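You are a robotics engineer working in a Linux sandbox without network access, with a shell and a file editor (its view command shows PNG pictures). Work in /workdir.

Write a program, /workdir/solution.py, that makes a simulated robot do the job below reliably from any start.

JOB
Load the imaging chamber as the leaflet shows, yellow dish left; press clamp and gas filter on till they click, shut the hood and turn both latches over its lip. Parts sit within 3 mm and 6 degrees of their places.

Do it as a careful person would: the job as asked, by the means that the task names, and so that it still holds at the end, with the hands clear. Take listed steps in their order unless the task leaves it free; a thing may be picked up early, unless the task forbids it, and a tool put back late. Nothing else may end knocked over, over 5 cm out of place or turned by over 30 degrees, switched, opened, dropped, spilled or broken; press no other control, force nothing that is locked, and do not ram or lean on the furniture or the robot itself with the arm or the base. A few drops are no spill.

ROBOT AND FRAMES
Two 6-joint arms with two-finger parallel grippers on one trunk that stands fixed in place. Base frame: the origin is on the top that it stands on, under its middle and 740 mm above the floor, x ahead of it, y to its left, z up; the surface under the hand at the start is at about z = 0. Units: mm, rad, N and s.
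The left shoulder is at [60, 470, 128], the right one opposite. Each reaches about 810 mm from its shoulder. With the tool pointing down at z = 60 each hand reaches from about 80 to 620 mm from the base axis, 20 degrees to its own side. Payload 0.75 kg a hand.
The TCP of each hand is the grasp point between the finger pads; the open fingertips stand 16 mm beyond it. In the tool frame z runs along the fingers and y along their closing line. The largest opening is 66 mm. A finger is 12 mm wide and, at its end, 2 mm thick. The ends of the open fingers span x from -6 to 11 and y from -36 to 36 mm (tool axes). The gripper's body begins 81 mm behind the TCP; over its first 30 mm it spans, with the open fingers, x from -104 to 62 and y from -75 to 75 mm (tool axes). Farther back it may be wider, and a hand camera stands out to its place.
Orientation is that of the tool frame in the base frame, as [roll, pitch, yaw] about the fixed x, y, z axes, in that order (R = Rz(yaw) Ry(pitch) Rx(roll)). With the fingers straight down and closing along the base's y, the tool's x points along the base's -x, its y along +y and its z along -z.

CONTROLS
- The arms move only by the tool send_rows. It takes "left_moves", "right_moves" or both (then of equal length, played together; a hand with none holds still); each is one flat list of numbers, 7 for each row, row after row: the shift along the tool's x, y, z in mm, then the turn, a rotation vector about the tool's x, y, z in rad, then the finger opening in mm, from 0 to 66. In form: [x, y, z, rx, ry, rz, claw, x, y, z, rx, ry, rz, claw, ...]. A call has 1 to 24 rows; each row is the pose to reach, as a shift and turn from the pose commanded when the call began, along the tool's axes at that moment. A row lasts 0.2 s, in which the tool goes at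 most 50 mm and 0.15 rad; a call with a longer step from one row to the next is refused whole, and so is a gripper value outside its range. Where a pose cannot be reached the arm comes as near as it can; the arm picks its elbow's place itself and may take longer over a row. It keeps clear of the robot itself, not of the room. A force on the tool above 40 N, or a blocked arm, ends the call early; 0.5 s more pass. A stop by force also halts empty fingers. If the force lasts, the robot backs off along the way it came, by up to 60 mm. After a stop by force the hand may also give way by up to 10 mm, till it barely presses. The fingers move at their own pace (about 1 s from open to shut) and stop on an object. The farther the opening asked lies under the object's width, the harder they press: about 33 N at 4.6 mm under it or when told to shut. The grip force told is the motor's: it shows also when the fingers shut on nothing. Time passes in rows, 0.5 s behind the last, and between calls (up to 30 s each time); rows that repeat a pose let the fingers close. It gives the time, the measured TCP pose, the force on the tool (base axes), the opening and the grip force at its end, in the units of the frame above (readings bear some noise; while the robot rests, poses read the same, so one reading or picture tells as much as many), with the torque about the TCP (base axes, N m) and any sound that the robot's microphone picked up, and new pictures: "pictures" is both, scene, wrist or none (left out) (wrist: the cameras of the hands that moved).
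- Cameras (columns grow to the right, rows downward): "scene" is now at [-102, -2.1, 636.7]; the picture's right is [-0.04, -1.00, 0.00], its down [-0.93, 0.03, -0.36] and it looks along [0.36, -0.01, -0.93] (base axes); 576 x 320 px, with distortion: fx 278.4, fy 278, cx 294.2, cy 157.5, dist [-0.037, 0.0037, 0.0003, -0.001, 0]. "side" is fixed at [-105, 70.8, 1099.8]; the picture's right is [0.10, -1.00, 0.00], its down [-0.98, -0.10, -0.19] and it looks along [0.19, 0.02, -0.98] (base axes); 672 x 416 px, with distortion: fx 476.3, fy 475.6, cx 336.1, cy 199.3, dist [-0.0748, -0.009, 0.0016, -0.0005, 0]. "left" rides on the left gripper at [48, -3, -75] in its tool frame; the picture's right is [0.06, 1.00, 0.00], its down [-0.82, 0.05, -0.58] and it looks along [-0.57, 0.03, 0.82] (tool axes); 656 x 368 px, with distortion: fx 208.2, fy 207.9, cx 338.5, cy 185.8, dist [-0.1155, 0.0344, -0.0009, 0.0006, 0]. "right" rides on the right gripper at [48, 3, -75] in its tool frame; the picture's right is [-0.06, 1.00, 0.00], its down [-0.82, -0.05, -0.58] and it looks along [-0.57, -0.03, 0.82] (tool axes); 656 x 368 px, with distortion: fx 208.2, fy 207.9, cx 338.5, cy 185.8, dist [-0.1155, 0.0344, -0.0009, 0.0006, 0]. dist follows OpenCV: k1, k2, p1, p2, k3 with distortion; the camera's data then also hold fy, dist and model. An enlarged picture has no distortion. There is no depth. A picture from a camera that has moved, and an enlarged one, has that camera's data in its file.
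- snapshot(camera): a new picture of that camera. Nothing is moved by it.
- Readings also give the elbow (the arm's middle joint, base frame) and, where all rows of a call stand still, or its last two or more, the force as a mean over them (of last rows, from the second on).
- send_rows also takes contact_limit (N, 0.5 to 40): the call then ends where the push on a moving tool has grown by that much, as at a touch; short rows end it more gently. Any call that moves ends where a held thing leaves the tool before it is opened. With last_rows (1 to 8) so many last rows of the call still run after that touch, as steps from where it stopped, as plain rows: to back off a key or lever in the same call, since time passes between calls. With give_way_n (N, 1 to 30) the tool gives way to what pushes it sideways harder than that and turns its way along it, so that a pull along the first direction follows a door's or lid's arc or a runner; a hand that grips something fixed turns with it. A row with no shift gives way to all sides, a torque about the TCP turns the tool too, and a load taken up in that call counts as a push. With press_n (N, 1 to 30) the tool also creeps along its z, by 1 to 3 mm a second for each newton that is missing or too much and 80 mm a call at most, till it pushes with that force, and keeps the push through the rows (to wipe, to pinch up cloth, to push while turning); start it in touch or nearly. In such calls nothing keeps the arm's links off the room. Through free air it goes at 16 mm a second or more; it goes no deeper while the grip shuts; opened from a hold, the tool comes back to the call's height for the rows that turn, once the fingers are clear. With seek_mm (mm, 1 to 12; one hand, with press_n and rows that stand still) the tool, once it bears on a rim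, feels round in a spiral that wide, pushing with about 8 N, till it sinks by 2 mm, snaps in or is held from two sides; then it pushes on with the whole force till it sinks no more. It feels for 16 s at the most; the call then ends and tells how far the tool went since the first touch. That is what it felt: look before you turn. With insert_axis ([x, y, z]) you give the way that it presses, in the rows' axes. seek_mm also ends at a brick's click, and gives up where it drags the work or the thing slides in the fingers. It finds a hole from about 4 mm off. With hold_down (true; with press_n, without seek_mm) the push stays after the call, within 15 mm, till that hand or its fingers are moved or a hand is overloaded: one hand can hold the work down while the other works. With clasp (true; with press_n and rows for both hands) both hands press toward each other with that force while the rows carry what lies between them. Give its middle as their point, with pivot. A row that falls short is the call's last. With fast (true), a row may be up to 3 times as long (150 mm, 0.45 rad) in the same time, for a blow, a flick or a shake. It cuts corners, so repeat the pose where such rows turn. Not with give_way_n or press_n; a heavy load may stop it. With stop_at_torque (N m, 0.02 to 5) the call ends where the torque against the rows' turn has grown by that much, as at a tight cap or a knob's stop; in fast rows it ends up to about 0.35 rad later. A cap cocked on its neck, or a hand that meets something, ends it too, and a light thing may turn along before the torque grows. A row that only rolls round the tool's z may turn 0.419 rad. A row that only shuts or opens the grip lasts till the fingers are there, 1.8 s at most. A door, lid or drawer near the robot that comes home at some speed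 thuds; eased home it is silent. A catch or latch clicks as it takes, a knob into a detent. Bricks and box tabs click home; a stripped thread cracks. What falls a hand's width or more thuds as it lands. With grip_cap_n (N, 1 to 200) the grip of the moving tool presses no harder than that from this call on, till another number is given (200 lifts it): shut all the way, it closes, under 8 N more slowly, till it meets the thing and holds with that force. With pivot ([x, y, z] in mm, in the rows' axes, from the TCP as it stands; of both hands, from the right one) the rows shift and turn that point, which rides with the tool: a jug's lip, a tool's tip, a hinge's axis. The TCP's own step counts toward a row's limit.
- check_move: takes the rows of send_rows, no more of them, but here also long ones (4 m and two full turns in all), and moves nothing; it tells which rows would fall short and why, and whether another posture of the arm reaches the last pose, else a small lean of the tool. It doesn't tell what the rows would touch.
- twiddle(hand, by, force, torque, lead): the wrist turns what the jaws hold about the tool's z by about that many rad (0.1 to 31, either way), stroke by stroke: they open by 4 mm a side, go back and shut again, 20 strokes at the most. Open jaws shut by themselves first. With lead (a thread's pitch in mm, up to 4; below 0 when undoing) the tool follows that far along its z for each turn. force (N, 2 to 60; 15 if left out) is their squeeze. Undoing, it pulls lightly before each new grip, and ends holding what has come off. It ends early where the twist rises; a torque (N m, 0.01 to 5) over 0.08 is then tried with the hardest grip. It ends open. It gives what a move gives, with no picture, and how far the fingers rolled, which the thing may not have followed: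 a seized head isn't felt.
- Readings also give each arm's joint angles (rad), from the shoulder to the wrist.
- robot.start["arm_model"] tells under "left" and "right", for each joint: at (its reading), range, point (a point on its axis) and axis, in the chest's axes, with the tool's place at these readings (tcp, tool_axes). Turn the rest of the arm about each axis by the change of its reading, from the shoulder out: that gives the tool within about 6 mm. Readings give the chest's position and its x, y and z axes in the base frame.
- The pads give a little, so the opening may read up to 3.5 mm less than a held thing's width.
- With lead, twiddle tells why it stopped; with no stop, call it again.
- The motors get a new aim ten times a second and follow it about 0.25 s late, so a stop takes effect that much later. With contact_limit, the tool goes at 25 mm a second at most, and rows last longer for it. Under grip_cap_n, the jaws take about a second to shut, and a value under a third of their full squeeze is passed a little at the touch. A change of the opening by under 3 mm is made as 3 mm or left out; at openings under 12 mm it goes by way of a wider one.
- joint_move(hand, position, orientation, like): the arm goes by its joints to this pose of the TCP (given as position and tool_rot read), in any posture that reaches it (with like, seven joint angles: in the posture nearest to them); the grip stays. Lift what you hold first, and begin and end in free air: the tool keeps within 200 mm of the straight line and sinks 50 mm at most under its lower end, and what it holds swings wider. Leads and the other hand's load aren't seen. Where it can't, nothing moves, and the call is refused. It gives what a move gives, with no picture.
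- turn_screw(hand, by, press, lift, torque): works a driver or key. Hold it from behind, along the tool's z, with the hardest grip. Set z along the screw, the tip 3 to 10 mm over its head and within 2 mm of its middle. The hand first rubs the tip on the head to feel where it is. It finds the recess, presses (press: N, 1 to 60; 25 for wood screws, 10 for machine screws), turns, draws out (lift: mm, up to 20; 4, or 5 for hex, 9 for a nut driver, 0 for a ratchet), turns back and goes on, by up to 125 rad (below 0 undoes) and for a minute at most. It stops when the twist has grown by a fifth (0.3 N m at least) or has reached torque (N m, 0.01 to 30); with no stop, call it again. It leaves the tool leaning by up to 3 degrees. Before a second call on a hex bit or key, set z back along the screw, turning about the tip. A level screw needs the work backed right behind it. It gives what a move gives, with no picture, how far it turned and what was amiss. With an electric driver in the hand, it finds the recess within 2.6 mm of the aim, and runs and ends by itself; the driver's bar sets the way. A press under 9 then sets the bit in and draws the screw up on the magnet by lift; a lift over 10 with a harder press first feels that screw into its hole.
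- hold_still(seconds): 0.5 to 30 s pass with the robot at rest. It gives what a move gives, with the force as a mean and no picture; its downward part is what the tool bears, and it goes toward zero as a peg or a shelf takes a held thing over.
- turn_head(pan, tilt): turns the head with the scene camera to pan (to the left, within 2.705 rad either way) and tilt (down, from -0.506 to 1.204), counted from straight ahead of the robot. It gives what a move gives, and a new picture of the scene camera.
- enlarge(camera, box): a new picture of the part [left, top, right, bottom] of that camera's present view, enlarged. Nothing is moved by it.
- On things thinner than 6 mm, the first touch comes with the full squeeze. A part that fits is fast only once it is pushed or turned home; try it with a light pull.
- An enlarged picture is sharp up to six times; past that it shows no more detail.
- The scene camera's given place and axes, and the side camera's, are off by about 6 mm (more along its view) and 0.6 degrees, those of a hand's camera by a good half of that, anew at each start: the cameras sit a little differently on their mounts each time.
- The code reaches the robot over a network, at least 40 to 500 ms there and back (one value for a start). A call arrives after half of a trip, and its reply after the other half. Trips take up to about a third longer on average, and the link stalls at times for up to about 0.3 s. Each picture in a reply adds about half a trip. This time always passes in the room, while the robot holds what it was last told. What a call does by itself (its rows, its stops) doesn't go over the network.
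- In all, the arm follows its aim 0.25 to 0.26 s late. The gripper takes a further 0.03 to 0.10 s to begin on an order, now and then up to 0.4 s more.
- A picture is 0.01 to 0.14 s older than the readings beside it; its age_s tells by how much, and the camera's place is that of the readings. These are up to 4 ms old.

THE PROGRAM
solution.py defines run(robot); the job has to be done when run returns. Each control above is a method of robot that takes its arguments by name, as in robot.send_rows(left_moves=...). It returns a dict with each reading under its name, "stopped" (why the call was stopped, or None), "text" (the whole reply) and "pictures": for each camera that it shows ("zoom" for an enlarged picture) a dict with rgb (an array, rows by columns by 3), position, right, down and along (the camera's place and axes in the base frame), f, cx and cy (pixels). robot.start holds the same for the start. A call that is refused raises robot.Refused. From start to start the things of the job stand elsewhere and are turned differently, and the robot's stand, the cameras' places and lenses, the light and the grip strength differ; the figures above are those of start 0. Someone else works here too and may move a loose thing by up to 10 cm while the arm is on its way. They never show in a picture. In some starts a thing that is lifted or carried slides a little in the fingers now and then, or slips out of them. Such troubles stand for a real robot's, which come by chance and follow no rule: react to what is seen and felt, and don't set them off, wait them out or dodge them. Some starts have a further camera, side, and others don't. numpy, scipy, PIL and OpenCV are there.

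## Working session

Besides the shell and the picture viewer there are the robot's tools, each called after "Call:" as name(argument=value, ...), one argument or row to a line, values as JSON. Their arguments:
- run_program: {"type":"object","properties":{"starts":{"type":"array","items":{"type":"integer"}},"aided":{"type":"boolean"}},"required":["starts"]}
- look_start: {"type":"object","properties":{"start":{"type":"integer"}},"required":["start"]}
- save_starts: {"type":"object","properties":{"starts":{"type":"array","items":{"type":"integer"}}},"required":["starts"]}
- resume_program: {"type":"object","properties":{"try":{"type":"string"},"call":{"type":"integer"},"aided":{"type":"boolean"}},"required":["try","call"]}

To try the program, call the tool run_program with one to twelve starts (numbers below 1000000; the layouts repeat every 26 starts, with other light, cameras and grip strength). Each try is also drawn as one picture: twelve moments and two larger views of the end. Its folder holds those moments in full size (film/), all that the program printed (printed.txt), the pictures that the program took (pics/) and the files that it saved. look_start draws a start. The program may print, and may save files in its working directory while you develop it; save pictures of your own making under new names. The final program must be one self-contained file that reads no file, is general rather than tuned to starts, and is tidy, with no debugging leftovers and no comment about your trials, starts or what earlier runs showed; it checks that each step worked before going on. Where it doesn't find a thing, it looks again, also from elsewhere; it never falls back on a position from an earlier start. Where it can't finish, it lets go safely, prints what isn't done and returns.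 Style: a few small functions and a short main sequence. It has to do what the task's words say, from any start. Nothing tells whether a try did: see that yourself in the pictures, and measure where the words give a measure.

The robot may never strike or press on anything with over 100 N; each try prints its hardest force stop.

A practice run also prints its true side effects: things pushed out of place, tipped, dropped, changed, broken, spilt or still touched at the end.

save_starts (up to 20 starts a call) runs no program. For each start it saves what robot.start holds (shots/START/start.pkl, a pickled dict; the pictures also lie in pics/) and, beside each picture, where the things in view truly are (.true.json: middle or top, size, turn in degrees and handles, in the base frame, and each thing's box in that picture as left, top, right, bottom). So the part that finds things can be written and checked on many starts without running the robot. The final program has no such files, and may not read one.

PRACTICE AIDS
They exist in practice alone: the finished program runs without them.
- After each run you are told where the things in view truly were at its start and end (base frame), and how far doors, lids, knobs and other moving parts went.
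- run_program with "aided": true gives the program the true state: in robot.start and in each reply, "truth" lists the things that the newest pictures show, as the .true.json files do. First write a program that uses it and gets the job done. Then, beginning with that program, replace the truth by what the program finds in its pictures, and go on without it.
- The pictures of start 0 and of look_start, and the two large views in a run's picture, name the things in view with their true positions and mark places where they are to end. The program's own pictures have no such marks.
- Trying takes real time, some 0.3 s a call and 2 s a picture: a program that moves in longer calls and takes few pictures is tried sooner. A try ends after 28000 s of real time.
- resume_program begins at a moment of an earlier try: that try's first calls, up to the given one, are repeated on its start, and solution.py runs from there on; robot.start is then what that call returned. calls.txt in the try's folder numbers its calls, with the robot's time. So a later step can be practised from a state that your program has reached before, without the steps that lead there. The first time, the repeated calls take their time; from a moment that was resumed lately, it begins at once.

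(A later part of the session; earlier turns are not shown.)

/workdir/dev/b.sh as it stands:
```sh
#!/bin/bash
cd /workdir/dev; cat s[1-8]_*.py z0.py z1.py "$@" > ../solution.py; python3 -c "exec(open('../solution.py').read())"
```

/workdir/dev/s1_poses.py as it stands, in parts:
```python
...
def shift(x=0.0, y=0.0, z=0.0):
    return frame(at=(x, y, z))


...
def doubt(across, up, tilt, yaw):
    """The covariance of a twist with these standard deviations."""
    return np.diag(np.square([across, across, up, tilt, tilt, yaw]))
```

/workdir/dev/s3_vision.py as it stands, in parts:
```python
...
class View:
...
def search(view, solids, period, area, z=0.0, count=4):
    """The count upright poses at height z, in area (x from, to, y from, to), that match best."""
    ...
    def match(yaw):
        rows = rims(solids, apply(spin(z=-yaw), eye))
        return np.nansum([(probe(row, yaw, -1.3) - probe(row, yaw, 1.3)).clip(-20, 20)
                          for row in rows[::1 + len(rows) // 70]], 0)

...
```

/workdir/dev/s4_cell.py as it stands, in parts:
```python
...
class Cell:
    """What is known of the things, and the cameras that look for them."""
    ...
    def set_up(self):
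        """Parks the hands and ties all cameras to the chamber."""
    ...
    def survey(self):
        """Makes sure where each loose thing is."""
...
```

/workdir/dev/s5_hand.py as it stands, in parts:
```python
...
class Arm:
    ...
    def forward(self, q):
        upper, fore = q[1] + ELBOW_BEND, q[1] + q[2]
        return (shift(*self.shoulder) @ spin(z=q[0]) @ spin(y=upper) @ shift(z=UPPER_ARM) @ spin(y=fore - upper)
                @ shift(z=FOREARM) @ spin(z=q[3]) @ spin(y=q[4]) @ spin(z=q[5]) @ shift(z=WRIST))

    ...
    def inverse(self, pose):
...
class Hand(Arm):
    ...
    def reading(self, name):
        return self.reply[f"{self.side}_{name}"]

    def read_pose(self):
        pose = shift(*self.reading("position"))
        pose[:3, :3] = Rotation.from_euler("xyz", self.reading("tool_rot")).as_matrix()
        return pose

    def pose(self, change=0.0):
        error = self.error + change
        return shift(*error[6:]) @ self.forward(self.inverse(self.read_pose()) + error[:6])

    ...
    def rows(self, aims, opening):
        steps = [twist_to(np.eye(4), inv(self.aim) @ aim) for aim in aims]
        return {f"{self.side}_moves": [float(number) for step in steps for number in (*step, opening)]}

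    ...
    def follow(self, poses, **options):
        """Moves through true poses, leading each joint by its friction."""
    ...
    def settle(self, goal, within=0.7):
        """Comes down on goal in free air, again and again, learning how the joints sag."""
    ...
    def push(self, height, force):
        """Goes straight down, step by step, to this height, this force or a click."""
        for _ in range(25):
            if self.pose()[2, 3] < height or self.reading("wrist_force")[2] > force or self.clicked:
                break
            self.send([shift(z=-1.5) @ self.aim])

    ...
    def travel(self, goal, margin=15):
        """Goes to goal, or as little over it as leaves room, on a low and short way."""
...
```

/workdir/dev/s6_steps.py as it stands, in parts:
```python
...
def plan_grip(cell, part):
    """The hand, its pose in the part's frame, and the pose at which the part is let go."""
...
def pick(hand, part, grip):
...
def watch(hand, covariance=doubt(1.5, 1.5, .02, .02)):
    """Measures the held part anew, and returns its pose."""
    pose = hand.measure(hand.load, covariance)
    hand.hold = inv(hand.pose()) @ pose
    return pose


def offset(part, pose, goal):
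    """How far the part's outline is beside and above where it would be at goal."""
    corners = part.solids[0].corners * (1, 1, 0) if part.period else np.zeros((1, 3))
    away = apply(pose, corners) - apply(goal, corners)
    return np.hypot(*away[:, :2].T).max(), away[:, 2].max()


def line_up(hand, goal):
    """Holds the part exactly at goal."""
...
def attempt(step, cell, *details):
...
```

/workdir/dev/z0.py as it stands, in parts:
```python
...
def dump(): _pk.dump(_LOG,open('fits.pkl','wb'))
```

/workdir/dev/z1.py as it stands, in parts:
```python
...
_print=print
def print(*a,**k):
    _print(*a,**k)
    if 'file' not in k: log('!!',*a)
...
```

```bash
cd /workdir; cat > dev/stats.py <<'E'
import sys,re,glob,collections
for d in sys.argv[1:]:
    L=open(d+'/log.txt').read().split('\n'); q={}; step=''; notes=[]; F=0; cnt=collections.Counter(); fin=[]
    for i,l in enumerate(L):
        m=re.match(r'\s+fit (\d+) (\w+) q=([\d.]+) n=(\d+)',l)
        if m and int(m[4])>=12 and (m[2] not in q or float(m[3])<q[m[2]][0]): q[m[2]]=(float(m[3]),m[1])
        if l.startswith('>> load') or l.startswith('>> shut') or l.startswith('>> turn'): step=l[3:].replace('load ','').replace('cover of the ','c.')
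        if l.startswith('>> lower'): cnt[step]+=1
        if 'wiggled' in l: notes.append('wiggle@'+step)
        if l.startswith('!!'): notes.append(l[:70]+'@'+step)
        if 'thud' in l: notes.append('THUD@'+step)
        m=re.search(r'F \[\s*([-\d.]+)\s+([-\d.]+)\s+([-\d.]+)',l)
        if m:
            f=sum(float(x)**2 for x in m.groups())**.5
            if f>F: F,Fs=f,step
        if l.startswith('   offset') and any('let_go' in x for x in L[i-9:i]): fin.append('%s/%s'%tuple('%.1f'%float(x) for x in l.split()[1:3]))
    print(d.split('/')[-1],'Fmax %.0f@%s'%(F,Fs),' '.join('%s %.2f#%s'%(k[:4],*v) for k,v in q.items()))
    print('    seated',' '.join(fin),'| relower',{k:v for k,v in cnt.items() if v>1},'|',notes)
E
python3 dev/stats.py runs/027_*; grep -n -B12 -A32 "left the tool" runs/027_start1/log.txt | grep -v "look err" | cut -c1-170 | head -60
```

```text
027_start1 Fmax 25@clamp othe 0.63#0 mark 0.09#242 LEAF 0.95#43 TROU 0.63#32 CARR 0.82#84 DISH 0.47#88 COVE 0.51#171 CLAM 0.76#220 FILT 0.55#235 HOOD 0.76#256 LATC 0.76#260
    seated 0.4/-0.1 0.3/1.1 0.8/1.3 0.6/0.9 1.2/0.8 2.0/0.1 1.2/0.7 0.4/1.7 | relower {'trough': 2, 'yellow dish': 3, 'red dish': 2} | ['wiggle@trough', 'wiggle@trough', 'wiggle@trough', 'wiggle@trough', '!! the left hand was stopped: stopped in row 6 (left hand): the held t@carrier', 'wiggle@yellow dish', 'wiggle@yellow dish', 'wiggle@yellow dish', 'wiggle@yellow dish', 'wiggle@yellow dish', 'wiggle@yellow dish', 'wiggle@red dish', 'wiggle@red dish', 'wiggle@red dish', 'wiggle@red dish']
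027_start2 Fmax 31@clamp othe 0.62#0 mark 0.07#230 LEAF 0.04#6 TROU 0.58#33 CARR 0.66#63 DISH 0.00#114 COVE 0.40#185 CLAM 0.70#212 FILT 0.54#235 HOOD 0.72#244 LATC 0.56#248
    seated 1.3/1.4 0.2/0.9 0.1/1.0 0.9/0.6 1.8/0.3 1.4/-0.1 0.7/0.3 0.5/1.1 | relower {'yellow dish': 3} | ['wiggle@yellow dish', 'wiggle@yellow dish', 'wiggle@yellow dish', 'wiggle@yellow dish', '!! the red dish is not where it was@red dish', 'wiggle@clamp']
027_start5 Fmax 37@clamp othe 0.66#0 mark 0.14#201 LEAF 0.98#6 TROU 0.63#30 CARR 0.72#65 DISH 0.10#79 COVE 0.49#158 CLAM 0.35#192 FILT 0.57#202 HOOD 0.80#222 LATC 0.46#226
    seated 0.4/0.4 0.6/0.5 0.3/1.1 0.7/0.7 1.0/0.2 1.6/-0.1 1.4/0.2 0.6/1.9 | relower {'trough': 2, 'clamp': 2} | ['wiggle@trough', 'wiggle@trough', 'wiggle@trough', 'wiggle@clamp']
027_start6 Fmax 28@clamp othe 0.62#0 mark 0.05#195 LEAF 0.00#7 TROU 0.58#34 CARR 0.75#62 DISH 0.52#41 COVE 0.42#129 CLAM 0.71#180 FILT 0.59#189 HOOD 0.65#208 LATC 0.66#212
    seated 0.9/0.9 0.3/0.3 0.6/0.9 0.8/0.8 1.6/0.3 0.6/-0.4 0.9/0.3 0.6/1.4 | relower {} | ['wiggle@clamp']
027_start7 Fmax 29@clamp othe 0.63#0 mark 0.23#23 LEAF 0.98#6 TROU 0.58#30 CARR 0.74#66 DISH 0.48#50 COVE 0.55#170 CLAM 0.73#197 FILT 0.63#212 HOOD 0.77#224 LATC 0.45#232
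    seated 0.5/1.0 0.6/0.9 0.3/1.3 0.4/0.7 1.3/0.2 1.0/-0.3 0.4/0.2 0.3/1.4 | relower {'trough': 3, 'yellow dish': 2} | ['wiggle@trough', 'wiggle@trough', 'wiggle@yellow dish', 'wiggle@yellow dish', 'wiggle@clamp', 'THUD@shut_hood']
180-left t=153 rows 1 at [173.7 264.4  54.1] F [ 0.1 -0.6  4.4] open 33.2 
181-    fit 54 marks q=0.62 n=464 d=[ 0.4 -0.1  0.1] [-0.1 -0.2  0. ]
183-    fit 55 CARRIER q=0.89 n=185 d=[-0.1 -0.1 -0.1] [ 0.1  0.1 -0. ]
184-left t=156 rows 9 at [173.9 264.   28.8] F [ 0.7 -0.4  5.1] open 33.2 
185-  settled miss [-0.4  0.   0.1] [0.2 0.  0.2] sag [ -0.9 -13.   -7.9   1.3   2.3  -2.7]
186-left t=157 rows 1 at [173.9 264.1  28.7] F [ 0.6 -0.3  4.7] open 33.2 
187-    fit 56 marks q=0.56 n=345 d=[-0.2 -0.4 -0. ] [-0.1 -0.  -0. ]
189-    fit 57 CARRIER q=0.88 n=170 d=[0.3 0.4 0.6] [ 0.1  0.2 -0.1]
190-left t=158 rows 2 at [174.1 263.7  26.3] F [ 0.3 -1.5  5.9] open 33.2 
191-left t=159 rows 1 at [174.  263.9  25.9] F [ 0.2 -1.   4.3] open 14.9 
192:left t=162 rows 6 at [174.1 263.2  52.8] F [ 0.2  1.1 -0.8] open 0.0 stopped in row 6 (left hand): the held thing left the tool; the commanded pose is now the measure
193:!! the left hand was stopped: stopped in row 6 (left hand): the held thing left the tool; the commanded pose is now the measured one
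194->> recover
195-left t=162 rows 1 at [174.1 263.1  52.8] F [-0.6  1.5  0. ] open 0.0 
196->> let_go
197-left t=163 rows 1 at [173.6 263.3  52.8] F [-0.8  1.2 -1.5] open 10.1 
198-left t=165 rows 7 at [173.2 263.8  77.4] F [ 0.6 -0.2 -8.8] open 10.1 
199-left t=169 rows 18 at [251.4 469.8 255. ] F [-4.7 -0.7 -8.3] open 10.1 
200->> recover
201->> load carrier
202-    fit 58 LEAFLET q=0.95 n=71 d=[ 0.2 -0.4  0.2] [ 0.2  0.  -0. ]
203-    fit 59 CARRIER q=0.92 n=254 d=[-1.3 -2.2 -0. ] [-0.  -0.   0.5]
204-    fit 60 DISH q=0.49 n=94 d=[ 0.3 -0.8  0.1] [-0. -0.  0.]
205-    fit 61 DISH q=0.62 n=100 d=[ 0.7 -1.   0. ] [-0. -0.  0.]
206-    fit 62 COVER q=0.93 n=102 d=[-0.1 -0.2 -0. ] [ 0.  0. -0.]
207-    fit 63 COVER q=0.95 n=102 d=[-0.1 -0.2 -0. ] [ 0.  0. -0.]
208-    fit 64 CLAMP q=0.96 n=220 d=[ 0.1  0.1 -0. ] [-0.   0.  -0.1]
209-    fit 65 FILTER q=0.74 n=49 d=[-0.2 -0.2 -0. ] [-0. -0.  0.]
210->> plan_grip carrier
211-   plan left yaw -94.0 lean -0.0 [-2.6  0.  27. ] seat yaw -90.0 0.8s
212->> pick carrier
213-left t=173 rows 1 at [251.  476.7 256. ] F [-1.  -0.2 -2.6] open 31.9 
214-left t=174 rows 1 at [251.  476.7 256.1] F [-1.  -0.4 -2.3] open 31.9 
215-    fit 66 marks q=0.65 n=514 d=[-4.9 -1.3  2.8] [-0.3  0.4 -0.3]
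217-left t=178 rows 18 at [174.  268.4  76.7] F [-4.   7.8 -0.2] open 31.9 
218-left t=179 rows 1 at [174.1 268.2  76.8] F [-3.5  8.   0.2] open 31.9 
219-    fit 67 marks q=0.65 n=481 d=[ 2.2 -0.7  1.4] [-0.2 -0.3  0.2]
221-    fit 68 CARRIER q=0.95 n=208 d=[ 0.7 -0.3 -0.5] [0.1 0.1 0.3]
222-left t=182 rows 8 at [172.9 267.6  50.2] F [ 0.6 -0.4  6. ] open 31.9 
223-left t=184 rows 7 at [173.8 265.1  51.9] F [ 1.6 -0.5  5.3] open 31.9 
224-left t=186 rows 7 at [173.5 264.9  52.5] F [-0.1 -0.6  4.5] open 31.9 
225-left t=188 rows 7 at [173.9 264.8  53.5] F [ 0.  -0.9  5.3] open 31.9 
```

```bash
cd /workdir; sed -n '/>> set_down trough/,/>> load carrier/p' runs/027_start1/log.txt | grep -v "look err\|marks" | cut -c1-120 | sed -n '12,200p'; sed -n '/>> set_down yellow/,/>> load red/p' runs/027_start1/log.txt | grep -v "look err\|marks" | cut -c1-120 | sed -n '12,60p'
```

```text
left t=81 rows 6 at [191.9  18.   54.6] F [-1.4  6.   1.2] open 23.1 
left t=83 rows 7 at [193.1  16.4  57. ] F [-0.1 -1.9  4.4] open 23.1 
  settled miss [-0.4  0.6 -0.7] [ 0.1 -0.1  0.1] sag [  0.1 -16.9 -10.1   2.1   1.7  -1.6]
left t=84 rows 1 at [193.8  16.5  56.8] F [ 1.  -2.1  2.4] open 23.1 
    fit 30 TROUGH q=0.78 n=241 d=[ 0.  -0.   0.1] [ 0.  -0.2  0. ]
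>> offset trough
   offset 1.62 0.56 [ 1.3 -0.7  0.4] [ 0.1 -0.2 -0.2]
left t=86 rows 6 at [193.   16.8  54.3] F [ 1.5 -5.7  2.2] open 23.1 
  settled miss [-0.2  0.2  1.8] [0.1 0.1 0.1] sag [  0.2 -17.9 -11.9   1.2   5.3  -1.2]
left t=86 rows 1 at [193.   16.9  54.1] F [ 1.2 -4.8  3.1] open 23.1 
    fit 32 TROUGH q=0.63 n=241 d=[ 0.  0. -0.] [-0.1 -0.1 -0. ]
>> offset trough
   offset 0.39 -2.32 [ 0.2  0.  -2.4] [-0.  -0.2 -0.2]
>> lower trough
left t=89 rows 6 at [192.6  17.1  49.8] F [-1.1  0.2  5.1] open 23.1 
left t=89 rows 1 at [192.6  17.2  49.6] F [0.4 0.3 7. ] open 23.1 
left t=90 rows 1 at [193.2  17.2  48.4] F [-0.4  0.   7.5] open 23.1 
left t=91 rows 1 at [193.4  17.6  47.5] F [-0.5  0.6  8.1] open 23.1 
left t=92 rows 1 at [193.6  17.6  46.4] F [ 0.2 -2.7 12.6] open 23.1 
left t=96 rows 20 at [193.7  17.7  46.3] F [-0.3 -2.9 11. ] open 23.1 
  wiggled
left t=97 rows 1 at [193.7  17.7  46.2] F [-0.7  2.2 14.6] open 23.1 
left t=102 rows 20 at [193.8  17.8  46.1] F [-1.3  5.9 12.1] open 23.1 
  wiggled
left t=102 rows 2 at [193.8  17.8  46.2] F [-0.2  3.8  3.1] open 23.1 
left t=103 rows 1 at [193.9  17.9  46.1] F [-1.2  4.   2.3] open 23.1 
    fit 34 TROUGH q=0.77 n=243 d=[-0.1 -1.2  0. ] [-2.3  0.3 -0.4]
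>> offset trough
   offset 1.42 4.63 [ 0.9 -0.6  2. ] [-2.2  0.1 -0.3]
left t=106 rows 7 at [192.6  17.2  62.2] F [-3.4 14.5 -2.6] open 23.1 
left t=106 rows 1 at [192.6  17.1  62.2] F [-3.3 14.6 -1. ] open 23.1 
    fit 36 TROUGH q=0.87 n=242 d=[-0.1  0.3 -0.2] [-0.5  0.4 -0.1]
>> line_up
left t=108 rows 6 at [192.2  16.4  57.1] F [-0.1 -1.5  3.3] open 23.1 
  settled miss [ 0.5  0.2 -1.1] [-0.1 -0.2 -0.1] sag [  0.2 -18.1  -9.5   2.7   2.   -1.8]
left t=109 rows 1 at [192.2  16.5  56.9] F [ 0.5 -0.7  3.9] open 23.1 
    fit 38 TROUGH q=0.68 n=242 d=[-0.   0.   0.1] [-0.  0.  0.]
>> offset trough
   offset 0.89 1.14 [-0.7 -0.4  0.8] [0.2 0.3 0. ]
>> lower trough
left t=112 rows 8 at [192.8  15.4  49.7] F [ 0.8 -2.1  6.8] open 23.1 
left t=112 rows 1 at [193.1  15.7  49.1] F [ 0.4 -0.4  7. ] open 23.1 
left t=113 rows 1 at [193.6  16.   48.3] F [ 0.3 -1.4  8.3] open 23.1 
left t=114 rows 1 at [193.3  16.2  46.5] F [ 0.3 -0.4  8.4] open 23.1 
left t=114 rows 1 at [193.3  16.3  46.4] F [ 0.5 -4.2 11.1] open 23.1 
left t=115 rows 1 at [193.3  16.3  46.4] F [ 0.1  1.1 13.6] open 23.1 
left t=120 rows 20 at [193.7  16.6  46.1] F [-1.1  6.   9.6] open 23.1 
  wiggled
left t=121 rows 1 at [193.7  16.6  46.1] F [-1.   5.1 12.8] open 23.1 
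left t=121 rows 1 at [193.7  16.6  46.1] F [-0.8  4.7 14.9] open 23.1 
left t=126 rows 20 at [193.8  17.1  42.9] F [-0.8  4.4 12. ] open 23.1 
  wiggled
left t=127 rows 2 at [193.8  16.9  42.9] F [-0.9  2.4  4.1] open 23.1 
left t=128 rows 1 at [193.7  16.9  42.9] F [-0.2  2.1  5.2] open 23.1 
    fit 40 TROUGH q=0.68 n=242 d=[-0.2 -0.1  0.3] [-0.4  0.4  0.3]
>> offset trough
   offset 0.92 -0.26 [ 0.8  0.2 -0.7] [-0.3 -0.1 -0.1]
>> let_go
left t=129 rows 1 at [197.1  17.2  44.2] F [ 2.6 -6.2  3.6] open 33.0 
left t=131 rows 6 at [193.9  15.8  66.3] F [ 1.5 -1.6 -7.5] open 33.2 
left t=132 rows 1 at [193.9  15.5  66.7] F [ 0.8 -3.  -7.2] open 33.2 
    fit 42 TROUGH q=0.90 n=270 d=[ 0.3 -0.  -0.8] [-0.2 -1.7 -0.1]
>> offset trough
   offset 0.40 -0.14 [ 0.3 -0.  -0.8] [-0.2 -1.7 -0.1]
left t=139 rows 28 at [246.7 470.7 259.1] F [-4.6  0.1 -7.8] open 33.2 
>> load carrier
right t=280 rows 6 at [145.3  59.7  49.8] F [0.4 4.4 4.1] open 33.2 
  settled miss [0.6 0.2 0.2] [ 0.  -0.1  0.2] sag [ -2.8 -16.5 -12.7  -0.9   0.3  -2.7]
right t=280 rows 1 at [145.3  59.7  49.7] F [0.8 4.2 3.3] open 33.2 
    fit 108 DISH q=0.90 n=73 d=[-0.  -0.2  0.1] [-0.4  0.1 -0. ]
>> offset yellow dish
   offset 0.77 -0.57 [-0.7 -0.4 -0.6] [-0.6  0.2 -0.3]
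>> lower yellow dish
right t=282 rows 6 at [146.1  59.9  44.6] F [ 2.3 20.   1.7] open 33.2 
right t=283 rows 1 at [146.1  59.9  44.7] F [ 1.7 10.1 -1.3] open 33.2 
right t=284 rows 1 at [146.1  59.9  44.7] F [ 1.3 13.3  2. ] open 33.2 
right t=285 rows 1 at [146.1  60.   44.7] F [ 1.9 15.1  5.5] open 33.2 
right t=286 rows 1 at [146.   60.   44.7] F [ 0.9 13.2  6. ] open 33.2 
right t=286 rows 1 at [146.1  59.8  44.5] F [ 1.7 14.2  6.3] open 33.2 
right t=287 rows 1 at [146.   59.8  44.5] F [ 0.5 13.1  8.3] open 33.2 
right t=288 rows 1 at [146.   59.8  44.6] F [ 1.1 11.5  8.7] open 33.2 
right t=288 rows 1 at [146.   59.8  44.6] F [ 1.1 10.1  8.9] open 33.2 
right t=289 rows 1 at [146.   59.8  44.6] F [ 0.8  8.2 11.4] open 33.2 
right t=290 rows 1 at [146.   59.8  44.6] F [ 0.4  5.2 13.2] open 33.2 
right t=295 rows 20 at [145.9  59.9  44.6] F [ -1.4 -11.1   6.9] open 33.2 
  wiggled
right t=295 rows 1 at [145.9  59.9  44.6] F [-2.3 -6.1  9.4] open 33.2 
right t=296 rows 1 at [145.9  59.9  44.6] F [-0.2 -1.8 12.3] open 33.2 
right t=297 rows 1 at [145.9  59.9  44.6] F [-0.9  0.7 16.1] open 33.2 
right t=301 rows 20 at [146.   59.9  44.5] F [ -2.8 -12.8  11.7] open 33.0 
  wiggled
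right t=302 rows 2 at [146.6  59.1  44.2] F [ 0.9  1.8 -4.7] open 33.0 
right t=303 rows 1 at [146.6  59.1  44.5] F [-0.1  0.9 -5.5] open 33.0 
    fit 110 DISH q=0.86 n=61 d=[ 0.  -0.4  0.5] [ 0.1  0.2 -0. ]
>> offset yellow dish
   offset 1.14 3.37 [ 0.7 -0.9  3.4] [ 1.6  0.3 -0.2]
right t=305 rows 5 at [147.7  60.4  58.1] F [ -2.7 -18.9  -1. ] open 33.0 
right t=306 rows 1 at [147.6  60.5  58.1] F [ -2.1 -17.1  -1.7] open 33.0 
    fit 112 DISH q=0.93 n=73 d=[-0.   0.4 -0.3] [ 0.7  0.2 -0. ]
>> line_up
right t=308 rows 6 at [146.7  59.4  49.2] F [ -1.1 -12.6   1.5] open 33.0 
right t=310 rows 6 at [145.8  59.5  50. ] F [ 0.  -5.5  2.3] open 33.0 
  settled miss [-0.   0.7 -0.4] [ 0.4  0.  -0.2] sag [ -2.1 -16.7 -12.5   0.2  -3.    0.8]
right t=310 rows 1 at [145.8  59.5  49.9] F [ 0.3 -6.   2.7] open 33.0 
    fit 114 DISH q=0.89 n=73 d=[-0.  -0.1  0.1] [-0.1  0.1 -0.1]
>> offset yellow dish
   offset 0.89 0.37 [-0.2 -0.9  0.4] [-0.4  0.   0.1]
>> lower yellow dish
right t=312 rows 6 at [145.7  60.8  45.4] F [ 2.  10.7  8.7] open 33.0 
right t=313 rows 1 at [145.7  60.7  45.3] F [-0.4  0.2  9.1] open 33.0 
right t=314 rows 1 at [145.8  60.7  45.2] F [ 0.   5.1 13.2] open 33.0 
right t=319 rows 20 at [145.9  59.7  44.3] F [-1.1 -2.9 10. ] open 33.0 
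  wiggled
right t=319 rows 1 at [145.9  59.7  44.3] F [-0.3 -2.9 11.1] open 33.0 
right t=320 rows 1 at [146.   59.7  44.3] F [-0.2  1.1 13.8] open 33.0 
```

```bash
cd /workdir/dev; cat > zx.py <<'E'

def run(robot):
    cell=Cell(robot); cell.set_up()
    attempt(load,cell,cell.parts[1])
    part=cell.parts[2]
    cell.survey(); hand,(grip,goal)=plan_grip(cell,part); pick(hand,part,grip)
    hand.travel(shift(z=part.entry + 20) @ goal @ inv(hand.hold)); watch(hand, doubt(3, 3, .05, .05))
    hand.settle(shift(z=part.entry + 15) @ goal @ inv(hand.hold), within=1.5)
    for ang in range(0,360,60):
      for method in 'ABC':
        off=shift(2*np.cos(np.radians(ang)),2*np.sin(np.radians(ang)))
        g=off@goal
        watch(hand); line_up(hand, shift(z=part.entry+4)@g)
        tool=g@inv(hand.hold)
        hand.go(shift(z=part.entry / 2) @ tool, step=1.3)
        hand.push(tool[2,3]-.3,10)
        p0=watch(hand); t0=hand.reply['t']; txt=''
        if offset(part,p0,goal)[1]>2:
            if method=='C':
                r=robot.send_rows(**hand.rows([hand.aim]*3,hand.opening),press_n=8,seek_mm=4)
                hand.reply=r; txt=[l for l in r['text'].split('\n') if 'seek' in l or 'felt' in l or 'sank' in l or 'press' in l]
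                txt=(txt,r['stopped'],hand.reading('wrist_force'))
                hand.aim=hand.forward(hand.inverse(hand.read_pose())+hand.sag)
            else:
                centre=shift(z=hand.pose()[2,3]-tool[2,3]-(2.5 if method=='A' else 1))@tool
                hand.follow([shift(r*np.cos(a),r*np.sin(a))@centre for r,a in zip(3.5*np.sin(np.linspace(0,PI,46)),np.linspace(0,8*PI,46))])
                txt=hand.reading('wrist_force')
                hand.push(tool[2,3]-.3,12)
        p1=watch(hand)
        _print(ang,method,(p0-goal)[:3,3],'->',(p1-goal)[:3,3],'%.0fs'%(hand.reply['t']-t0),txt)
        hand.go(shift(z=part.entry+12)@hand.pose(),step=3)
        if method=='C':
            hand.go(shift(z=20)@hand.pose(),step=5)
            aim=hand.forward(hand.inverse(hand.read_pose())); hand.aim=aim
            hand.reply=robot.joint_move(hand=hand.side,position=aim[:3,3].tolist(),orientation=Rotation.from_matrix(aim[:3,:3]).as_euler('xyz').tolist())
            hand.settle(shift(z=part.entry + 15) @ goal @ inv(hand.hold), within=1.5)
    dump()
E
./b.sh zx.py
```

```text
(no output)
```

Call:
run_program(
  starts=[27],
  aided=true,
)

```text
start 27: the program ran to its end; ended at 656 s after 411 calls; force stops 0; side effects: ch dish0 is still touched; picture: runs/028_start27/film.png
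truly, at the start (base frame, mm): wick trough middle [253.0, 232.0, 10.0], turned -86.0 degrees; dish carrier middle [171.0, 263.0, 17.0], turned -93.0 degrees; imaging dish middle [99.0, -271.0, 7.0], turned -90.0 degrees; dish cover middle [76.0, -176.0, 5.0], turned -74.0 degrees; imaging dish middle [12.0, -108.0, 7.0], turned -80.0 degrees; dish cover middle [173.0, -203.0, 5.0], turned -128.0 degrees; dish clamp middle [90.0, 270.0, 8.0], turned -87.0 degrees; gas filter middle [309.0, -230.0, 24.0], turned -101.0 degrees; chamber hood middle [266.0, 20.0, 85.0], turned to 105.0 degrees (shut 0.0, open 105.0); leaflet middle [393.0, 365.0, 133.0], turned -87.0 degrees; filter peg middle [309.0, -230.0, 7.0], turned -101.0 degrees; right hood latch middle [87.0, -36.0, 38.0], turned to 0.0 degrees (shut 90.0, open 0.0); left hood latch middle [87.0, 76.0, 38.0], turned to 0.0 degrees (shut 90.0, open 0.0)
truly, at the end (base frame, mm): wick trough middle [253.0, 232.0, 10.0], turned -86.0 degrees; dish carrier middle [146.0, 20.0, 33.0], turned -90.0 degrees; imaging dish middle [146.0, 55.0, 43.0], turned -90.0 degrees; dish cover middle [76.0, -176.0, 5.0], turned -74.0 degrees; imaging dish middle [12.0, -108.0, 7.0], turned -80.0 degrees; dish cover middle [173.0, -203.0, 5.0], turned -128.0 degrees; dish clamp middle [90.0, 270.0, 8.0], turned -87.0 degrees; gas filter middle [309.0, -230.0, 24.0], turned -101.0 degrees; left hood latch middle [87.0, 76.0, 38.0], turned to 1.0 degrees (shut 90.0, open 0.0); right hood latch middle [87.0, -36.0, 38.0], turned to 0.0 degrees (shut 90.0, open 0.0); chamber hood middle [266.0, 20.0, 85.0], turned to 105.0 degrees (shut 0.0, open 105.0); leaflet middle [393.0, 365.0, 133.0], turned -87.0 degrees; filter peg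 middle [309.0, -230.0, 7.0], turned -101.0 degrees
truly, parts that move: chamber hood turns from 0 (shut) to 105 (open) degrees: 105 at the start, 105 to 105 on the way, 105 at the end; right hood latch turns from 90 (shut) to 0 (open) degrees: 0 at the start, 0 to 0 on the way, 0 at the end; left hood latch turns from 90 (shut) to 0 (open) degrees: 0 at the start, 0 to 1 on the way, 1 at the end
0 A [0.2 0.3 0.3] -> [0.2 0.2 0.4] 1s 
0 B [0.3 0.1 0.4] -> [0.3 0.1 0.5] 1s 
0 C [ 0.1 -0.2  2.1] -> [0.3 0.4 0.4] 11s (['stopped in row 3 (right hand): it sank and bears again, or is held from two sides; the commanded pose is now the measured one'], 'stopped in row 3 (right hand): it sank and bears again, or is held from two sides; the commanded pose is now the measured one', [1.0, 9.6, 6.0])
60 A [0.3 0.6 2.7] -> [0.4 0.2 0.5] 16s [-2.9, -21.4, -1.2]
60 B [0.6 0.9 2.6] -> [0.4 0.2 0.5] 18s [-2.7, -20.8, -1.2]
60 C [1.3 3.2 4.2] -> [ 0.7 -0.2 -1.1] 18s ([], None, [-3.5, -11.6, 9.4])
120 A [0.  0.6 2.9] -> [0.2 0.1 0.6] 16s [-0.2, 0.9, 5.4]
120 B [0.1 1.6 3.7] -> [0.1 1.3 3.7] 15s [-1.2, -6.4, 2.4]
120 C [0.1 1.  3.7] -> [-0.   0.4  0.4] 18s ([], None, [0.1, -32.1, 12.8])
180 A [-0.1 -0.2  2.5] -> [0.  1.1 3.2] 16s [-1.3, -17.3, -0.2]
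180 B [-0.   0.1  0.8] -> [-0.  -0.   0.9] 1s 
180 C [-0.   0.1  2.7] -> [-0.2  0.5  0.9] 18s ([], None, [3.3, 9.7, 12.4])
240 A [-0.2  0.2  0.8] -> [-0.2  0.   1. ] 1s 
240 B [-0.3 -1.3  1.2] -> [-0.3 -1.3  1.2] 1s 
240 C [-0.2 -1.3  0.9] -> [-0.2 -1.4  1.1] 1s 
300 A [ 0.4 -0.6  0.2] -> [ 0.5 -0.6  0.3] 1s 
300 B [ 0.6 -0.3  0.1] -> [ 0.6 -0.3  0.1] 1s 
300 C [ 0.3 -1.2  0.6] -> [ 0.3 -1.3  0.8] 1s
```

```bash
cd /workdir/dev; cat > zx.py <<'E'

def run(robot):
    cell=Cell(robot); cell.set_up()
    attempt(load,cell,cell.parts[1])
    part=cell.parts[2]
    cell.survey(); hand,(grip,goal)=plan_grip(cell,part); pick(hand,part,grip)
    hand.travel(shift(z=part.entry + 20) @ goal @ inv(hand.hold)); watch(hand, doubt(3, 3, .05, .05))
    hand.settle(shift(z=part.entry + 15) @ goal @ inv(hand.hold), within=1.5)
    for ang in range(0,360,45):
      for method in 'DE':
        off=shift(2.7*np.cos(np.radians(ang)),2.7*np.sin(np.radians(ang))-.4)
        g=off@goal
        watch(hand); line_up(hand, shift(z=part.entry+4)@g)
        tool=g@inv(hand.hold)
        hand.go(shift(z=part.entry / 2) @ tool, step=1.3)
        a0=hand.aim
        hand.push(tool[2,3]-.3,12)
        depth=a0[2,3]-hand.aim[2,3]-part.entry/2
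        p0=watch(hand); t0=hand.reply['t']; txt=''
        if offset(part,p0,goal)[1]>2:
            centre=shift(z=-depth)@tool; R=2.5 if method=='D' else 4
            sp=[shift(r*np.cos(a),r*np.sin(a))@centre for r,a in zip(R*np.sin(np.linspace(0,PI,46)),np.linspace(0,8*PI,46))]
            tr=[]
            for k in range(0,46,6):
                hand.follow(sp[k:k+6]); tr.append('%.1f'%(hand.pose()[2,3]-tool[2,3]))
            txt=(round(depth,1),hand.reading('wrist_force'),' '.join(tr))
        p1=watch(hand)
        _print(ang,method,(p0-goal)[:3,3],'->',(p1-goal)[:3,3],'%.0fs'%(hand.reply['t']-t0),txt)
        hand.go(shift(z=part.entry+12)@hand.pose(),step=3)
    dump()
E
./b.sh zx.py
```

```text
(no output)
```

Call:
run_program(
  starts=[27],
  aided=true,
)

```text
start 27: the program ran to its end; ended at 642 s after 440 calls; force stops 0; side effects: ch dish0 is still touched; picture: runs/029_start27/film.png
truly, at the start (base frame, mm): wick trough middle [253.0, 232.0, 10.0], turned -86.0 degrees; dish carrier middle [171.0, 263.0, 17.0], turned -93.0 degrees; imaging dish middle [99.0, -271.0, 7.0], turned -90.0 degrees; dish cover middle [76.0, -176.0, 5.0], turned -74.0 degrees; imaging dish middle [12.0, -108.0, 7.0], turned -80.0 degrees; dish cover middle [173.0, -203.0, 5.0], turned -128.0 degrees; dish clamp middle [90.0, 270.0, 8.0], turned -87.0 degrees; gas filter middle [309.0, -230.0, 24.0], turned -101.0 degrees; chamber hood middle [266.0, 20.0, 85.0], turned to 105.0 degrees (shut 0.0, open 105.0); leaflet middle [393.0, 365.0, 133.0], turned -87.0 degrees; filter peg middle [309.0, -230.0, 7.0], turned -101.0 degrees; right hood latch middle [87.0, -36.0, 38.0], turned to 0.0 degrees (shut 90.0, open 0.0); left hood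 latch middle [87.0, 76.0, 38.0], turned to 0.0 degrees (shut 90.0, open 0.0)
truly, at the end (base frame, mm): wick trough middle [253.0, 232.0, 10.0], turned -86.0 degrees; dish carrier middle [147.0, 21.0, 33.0], turned -90.0 degrees; imaging dish middle [148.0, 54.0, 41.0], turned -94.0 degrees; dish cover middle [76.0, -176.0, 5.0], turned -74.0 degrees; imaging dish middle [12.0, -108.0, 7.0], turned -80.0 degrees; dish cover middle [173.0, -203.0, 5.0], turned -128.0 degrees; dish clamp middle [90.0, 270.0, 8.0], turned -87.0 degrees; gas filter middle [309.0, -230.0, 24.0], turned -101.0 degrees; left hood latch middle [87.0, 76.0, 38.0], turned to 0.0 degrees (shut 90.0, open 0.0); right hood latch middle [87.0, -36.0, 38.0], turned to 0.0 degrees (shut 90.0, open 0.0); chamber hood middle [266.0, 20.0, 85.0], turned to 105.0 degrees (shut 0.0, open 105.0); leaflet middle [393.0, 365.0, 133.0], turned -87.0 degrees; filter peg middle [309.0, -230.0, 7.0], turned -101.0 degrees
truly, parts that move: chamber hood turns from 0 (shut) to 105 (open) degrees: 105 at the start, 105 to 105 on the way, 105 at the end; right hood latch turns from 90 (shut) to 0 (open) degrees: 0 at the start, 0 to 0 on the way, 0 at the end; left hood latch turns from 90 (shut) to 0 (open) degrees: 0 at the start, 0 to 0 on the way, 0 at the end
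0 D [3.9 4.2 4.3] -> [3.8 3.7 4.3] 17s (np.float64(8.5), [-1.3, -9.4, 9.6], '4.7 4.4 4.4 4.4 4.3 4.3 4.3 4.4')
0 E [0.3 0.2 0.4] -> [0.3 0.  0.6] 1s 
45 D [2.5 4.9 4.2] -> [2.4 5.6 4.4] 17s (np.float64(4.0), [-2.3, -13.3, 5.0], '4.5 4.5 4.4 4.6 4.4 4.6 4.6 4.6')
45 E [2.3 3.8 4.4] -> [2.7 5.  4.4] 17s (np.float64(2.5), [-2.9, -16.4, 4.9], '4.4 4.5 4.3 4.5 4.2 4.4 4.3 4.4')
90 D [0.2 5.1 4.3] -> [1.2 4.5 4.8] 17s (np.float64(2.5), [-0.7, -11.3, -3.7], '4.6 4.4 4.5 4.5 4.3 4.3 4.3 4.7')
90 E [0.3 4.1 4.3] -> [0.3 3.2 4.4] 17s (np.float64(2.5), [-3.9, -20.5, 3.0], '3.3 2.5 2.7 2.4 2.6 2.9 2.7 2.9')
135 D [-1.7  4.6  4.4] -> [0.  3.3 4.2] 17s (np.float64(4.0), [-2.0, -20.8, 5.6], '4.6 4.3 4.6 3.7 3.7 3.7 3.4 3.4')
135 E [-1.2  3.4  4.3] -> [-1.1  4.   4.5] 17s (np.float64(5.5), [-2.4, -20.8, 4.8], '4.5 4.4 4.4 4.2 4.4 4.4 4.3 4.3')
180 D [-2.3  1.6  4.1] -> [-2.2  1.   4.1] 17s (np.float64(4.0), [-3.1, -23.1, 3.3], '4.5 4.5 4.4 4.4 4.4 4.4 4.4 4.2')
180 E [-3.  -0.8  4. ] -> [-0.5 -0.5  1.5] 17s (np.float64(1.0), [-0.9, -8.7, 4.0], '2.4 1.0 0.8 0.9 0.7 1.0 0.7 0.8')
225 D [-0.3 -0.3  0.1] -> [-0.3 -0.1  0.2] 1s 
225 E [-0.4 -1.3  0.4] -> [-0.4 -1.3  0.5] 1s 
270 D [0.6 0.7 0.1] -> [0.5 0.5 0.3] 1s 
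270 E [ 0.2 -0.7  0.6] -> [ 0.2 -0.7  0.7] 1s 
315 D [ 0.5  0.5 -0.1] -> [ 0.5  0.4 -0.1] 1s 
315 E [0.8 0.1 0.3] -> [0.7 0.1 0.5] 1s
```

```bash
cd /workdir; grep -v "look err\|marks\|fit \|>> off" runs/029_start27/log.txt | cut -c1-120 | awk '/>> line_up/{n++} n>=4 && n<=8' | grep -v "rows [4-9] at.*xx" | head -120
```

```text
>> line_up
right t=212 rows 6 at [146.8  55.9  52.6] F [ 2.  15.7  0.6] open 33.8 
right t=214 rows 6 at [147.1  54.2  47.2] F [ -2.1 -12.2  -0.6] open 33.8 
right t=216 rows 7 at [147.1  55.7  50. ] F [ 2.4 13.7 -1.1] open 33.8 
right t=218 rows 6 at [145.9  54.3  46.7] F [1.1 6.5 3.1] open 33.8 
right t=220 rows 7 at [146.2  56.2  49.7] F [0.8 3.8 4.1] open 33.8 
  settled miss [ 0.5 -1.1 -0.5] [-0.2 -0.1  0. ] sag [  1.2 -17.5 -14.3  -0.3   4.8   2.2]
right t=221 rows 1 at [146.2  56.1  49.4] F [-0.5  3.7  4.4] open 33.8 
   offset 1.00 0.19 [-0.3  0.9  0.2] [ 0.3 -0.  -0. ]
right t=223 rows 6 at [146.1  54.2  48. ] F [0.6 5.5 4.1] open 33.8 
right t=225 rows 7 at [146.3  55.7  50. ] F [0.8 6.  3.2] open 33.8 
right t=227 rows 6 at [147.7  55.1  50.3] F [-0.9 -5.8  2.9] open 33.8 
right t=229 rows 6 at [146.9  53.8  49.1] F [-0.5 -0.2  2.9] open 33.8 
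right t=231 rows 6 at [146.6  54.1  47.1] F [ -1.9 -13.9   0.9] open 33.8 
  settled miss [0.1 1.  2.3] [ 0.6 -0.3  0. ] sag [  2.6 -21.2 -11.1  -2.1  -3.6   3.2]
right t=232 rows 1 at [146.6  54.2  47. ] F [ -2.4 -13.7   1.5] open 33.8 
   offset 1.11 -2.48 [-0.1 -1.1 -2.5] [-0.6  0.2  0. ]
right t=234 rows 7 at [147.6  54.8  48.2] F [-0.9 -9.6  1.5] open 33.8 
right t=236 rows 7 at [145.3  55.7  49.8] F [0.8 6.6 4. ] open 33.8 
right t=238 rows 6 at [146.   54.9  50. ] F [-0.7 -3.3  3.2] open 33.8 
right t=240 rows 6 at [147.6  54.9  49.1] F [0.5 6.3 4.1] open 33.8 
right t=242 rows 6 at [146.8  54.9  49.2] F [-1.7 -9.7  1.2] open 33.8 
  settled miss [-0.1  0.1  0. ] [ 0.1  0.2 -0.1] sag [  1.4 -18.6 -15.7   1.6   1.    1.7]
right t=242 rows 1 at [146.8  55.   49.1] F [-1.1 -9.7  1.4] open 33.8 
   offset 0.03 -0.33 [-0.   0.  -0.3] [-0.  -0.2  0.1]
right t=245 rows 6 at [146.4  56.2  46. ] F [-0.4  1.   4.1] open 33.8 
right t=246 rows 1 at [146.6  56.9  45.6] F [1.1 2.8 6.8] open 33.8 
right t=246 rows 1 at [146.7  57.1  45.5] F [ 0.4  8.3 10.3] open 33.8 
right t=247 rows 1 at [146.7  57.7  45.5] F [ 1.4  8.1 11.6] open 33.8 
right t=248 rows 1 at [146.9  57.9  45.4] F [ 1.9 10.2 12.7] open 33.8 
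right t=249 rows 1 at [146.9  58.1  45.4] F [ 1.  10.4 12.3] open 33.8 
   offset 5.48 4.24 [2.5 4.9 4.2] [ 1.  -0.4  0.1]
right t=251 rows 7 at [147.4  58.6  45.8] F [ -2.7 -17.    4.8] open 33.8 
right t=253 rows 7 at [147.2  57.6  45.8] F [-1.3 -7.2  4.6] open 33.8 
right t=255 rows 7 at [147.   57.8  45.7] F [ 3.4 19.   3.5] open 33.8 
right t=258 rows 7 at [147.8  59.2  45.9] F [ -2.2 -17.4   3.9] open 33.8 
right t=260 rows 7 at [146.4  56.8  45.7] F [ 2.4 19.   5.1] open 33.8 
right t=262 rows 7 at [147.4  59.4  45.9] F [ -1.4 -18.6   2.4] open 33.8 
right t=264 rows 7 at [147.   58.5  45.9] F [ 1.7 16.   2.8] open 33.8 
right t=265 rows 5 at [147.   58.6  45.9] F [ -2.3 -13.3   5. ] open 33.8 
right t=266 rows 1 at [147.   58.7  45.9] F [ -2.  -12.8   5.4] open 33.8 
right t=268 rows 7 at [147.6  59.7  58.9] F [-0.2  2.5 -8.1] open 33.8 
right t=269 rows 1 at [147.6  59.8  59.4] F [ 0.6  3.6 -7.8] open 33.8 
>> line_up
right t=272 rows 7 at [145.4  55.1  53. ] F [0.9 2.5 4.1] open 33.8 
right t=274 rows 6 at [146.7  55.7  51.1] F [1.1 2.7 5.1] open 33.8 
  settled miss [-0.1 -0.6 -1.8] [-0.4  0.1 -0.1] sag [  0.8 -13.6 -15.4   0.1  -0.4   2.6]
right t=274 rows 1 at [146.6  55.6  50.9] F [-0.4  1.7  4.9] open 33.8 
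   offset 0.55 1.23 [0.1 0.5 1.2] [ 0.1 -0.2  0.1]
right t=277 rows 7 at [146.5  56.6  45.7] F [-1.6 -8.2  6.2] open 33.8 
right t=278 rows 1 at [146.5  57.1  45.7] F [ 0.8 10.  11.3] open 33.8 
right t=278 rows 1 at [146.8  57.1  45.6] F [ 0.9  2.8 10.8] open 33.8 
right t=279 rows 1 at [146.9  57.2  45.5] F [ 1.9 10.2 13.5] open 33.8 
right t=280 rows 1 at [146.9  57.3  45.5] F [ 0.7 10.8 13.6] open 33.8 
   offset 4.44 4.37 [2.3 3.8 4.4] [ 0.6 -0.3 -0.3]
right t=283 rows 7 at [147.2  58.7  45.7] F [ 2.3 11.9 14.6] open 33.8 
right t=285 rows 7 at [147.9  55.8  45.9] F [ -2.  -17.7   4.7] open 33.8 
right t=287 rows 7 at [147.3  58.4  45.6] F [ 2.9 18.9  5.8] open 33.8 
right t=289 rows 7 at [147.2  59.8  45.9] F [ -3.6 -17.3   6.6] open 33.8 
right t=291 rows 7 at [146.2  57.3  45.5] F [ 2.9 19.3  5.7] open 33.8 
right t=293 rows 7 at [147.7  59.5  45.7] F [ -2.8 -18.2   5. ] open 33.8 
right t=295 rows 7 at [147.5  58.   45.6] F [ 2.4 19.3  4.5] open 33.8 
right t=296 rows 5 at [147.6  58.2  45.8] F [ -2.9 -16.4   4.9] open 33.8 
right t=297 rows 1 at [147.6  58.3  45.8] F [ -2.3 -15.4   5.2] open 33.8 
right t=300 rows 7 at [147.7  60.3  57.6] F [-0.4  0.  -6.2] open 33.8 
right t=300 rows 1 at [147.7  60.5  58. ] F [-0.5  0.9 -6.7] open 33.8 
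>> line_up
right t=303 rows 7 at [145.6  56.6  48.9] F [0.8 2.4 4.4] open 33.8 
right t=305 rows 6 at [144.3  54.   46.5] F [ -2.  -11.1   1.5] open 33.8 
right t=307 rows 7 at [144.6  56.7  50.2] F [-0.6 -0.8  3.2] open 33.8 
right t=309 rows 6 at [143.8  56.8  47.7] F [1.  5.1 3.7] open 33.8 
right t=311 rows 7 at [144.6  56.6  49.6] F [0.7 5.5 4.6] open 33.8 
  settled miss [ 0.1 -0.6 -0.4] [-0.1  0.2  0. ] sag [ -0.5 -16.8 -15.    0.9   1.9   0.4]
right t=312 rows 1 at [144.6  56.5  49.4] F [0.6 5.5 3.6] open 33.8 
   offset 0.68 -0.35 [-0.4  0.6 -0.4] [-0.2  0.  -0. ]
right t=314 rows 6 at [144.4  57.4  45.6] F [-0.1  1.3  8.4] open 33.8 
right t=315 rows 1 at [144.5  57.8  45.4] F [-0.1  8.5 10.2] open 33.8 
right t=316 rows 1 at [144.5  57.9  45.4] F [-1.   2.3 10. ] open 33.8 
right t=316 rows 1 at [144.6  58.6  45.5] F [ 0.   5.3 12.1] open 33.8 
right t=317 rows 1 at [144.7  58.7  45.5] F [-0.7  4.9 11.3] open 33.8 
   offset 5.12 4.31 [0.2 5.1 4.3] [ 0.6 -0.   0.1]
right t=320 rows 7 at [145.1  59.2  45.8] F [ -1.5 -10.9   5.2] open 33.8 
right t=322 rows 7 at [146.   56.9  45.6] F [ -2.8 -16.7   5.3] open 33.8 
right t=324 rows 7 at [146.1  58.8  45.7] F [ 2.5 18.6  6.2] open 33.8 
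right t=326 rows 7 at [146.5  58.8  45.7] F [ -2.8 -18.2   5.4] open 33.8 
right t=328 rows 7 at [146.   57.7  45.5] F [ 3.2 20.2  4.2] open 33.8 
right t=330 rows 7 at [146.4  59.6  45.5] F [ -2.2 -17.9   4. ] open 33.8 
right t=332 rows 7 at [146.4  59.6  45.5] F [ 1.6 16.5  4.2] open 33.8 
right t=334 rows 5 at [146.   57.9  46. ] F [ -0.7 -11.3  -3.7] open 33.8 
right t=334 rows 1 at [146.   58.   46.1] F [ -2.2 -10.7  -3.3] open 33.8 
right t=337 rows 7 at [146.5  59.2  58. ] F [-0.7  2.7 -7.6] open 33.8 
right t=338 rows 1 at [146.4  59.2  58.6] F [ 0.5  2.3 -6.4] open 33.8 
>> line_up
right t=340 rows 6 at [144.9  56.4  48.8] F [0.7 6.4 3.8] open 33.8 
  settled miss [-0.1 -0.3  0.4] [ 0.2 -0.1 -0. ] sag [ -0.2 -19.2 -11.3   0.4  -1.2   1. ]
right t=340 rows 1 at [144.9  56.3  48.6] F [-0.7  4.5  3.6] open 33.8 
   offset 0.09 -0.77 [ 0.1  0.  -0.8] [-0.3  0.3  0. ]
right t=343 rows 6 at [145.1  57.   45. ] F [ 2.  13.8 10.3] open 33.8 
right t=344 rows 1 at [145.2  57.2  45.1] F [ 0.3 -1.7  8.3] open 33.8 
right t=344 rows 1 at [145.2  57.3  45.1] F [ 0.1 -0.2  9.7] open 33.8 
right t=345 rows 1 at [145.1  57.4  45.1] F [ 1.7  9.9 13.9] open 33.8 
right t=346 rows 1 at [145.   57.5  45.1] F [ 1.3  9.2 13. ] open 33.8 
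   offset 4.07 4.33 [0.3 4.1 4.3] [ 1.6 -0.1 -0.2]
right t=348 rows 7 at [144.9  57.6  44.4] F [ 2.3 13.6 11.5] open 33.8 
right t=350 rows 7 at [145.7  56.   43.6] F [ -3.5 -19.2   2.7] open 33.8 
right t=352 rows 7 at [144.7  56.7  43.8] F [ 4.2 20.2  3.5] open 33.8 
right t=355 rows 7 at [145.5  55.9  43.5] F [ -4.5 -26.2   5. ] open 33.8 
right t=357 rows 7 at [144.6  55.9  43.7] F [ 3.1 21.   3.2] open 33.8 
right t=359 rows 7 at [145.2  57.2  44. ] F [ -3.9 -20.9   4.6] open 33.8 
right t=361 rows 7 at [145.   57.   43.8] F [ 2.8 20.4  4.5] open 33.8 
right t=362 rows 5 at [145.2  57.3  44. ] F [ -3.9 -20.5   3. ] open 33.8 
right t=363 rows 1 at [145.1  57.3  44. ] F [ -2.2 -18.7   2.7] open 33.8 
right t=366 rows 7 at [146.   57.2  56.2] F [ 0.6  4.3 -7. ] open 33.8 
right t=366 rows 1 at [146.   57.3  56.6] F [ 0.3  5.3 -6.2] open 33.8 
>> line_up
right t=369 rows 9 at [143.5  54.8  47.9] F [-0.6 -1.6  4.9] open 33.8 
right t=371 rows 6 at [143.9  57.7  49.3] F [0.1 2.4 3.8] open 33.8 
right t=373 rows 6 at [142.7  56.7  47.3] F [0.7 5.6 4.2] open 33.8 
  settled miss [ 0.2 -0.2  0.7] [-0.   0.1 -0.3] sag [  0.6 -15.6 -16.8   1.7   4.    1.7]
right t=374 rows 1 at [142.6  56.6  47. ] F [0.8 3.9 3.2] open 33.8 
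```

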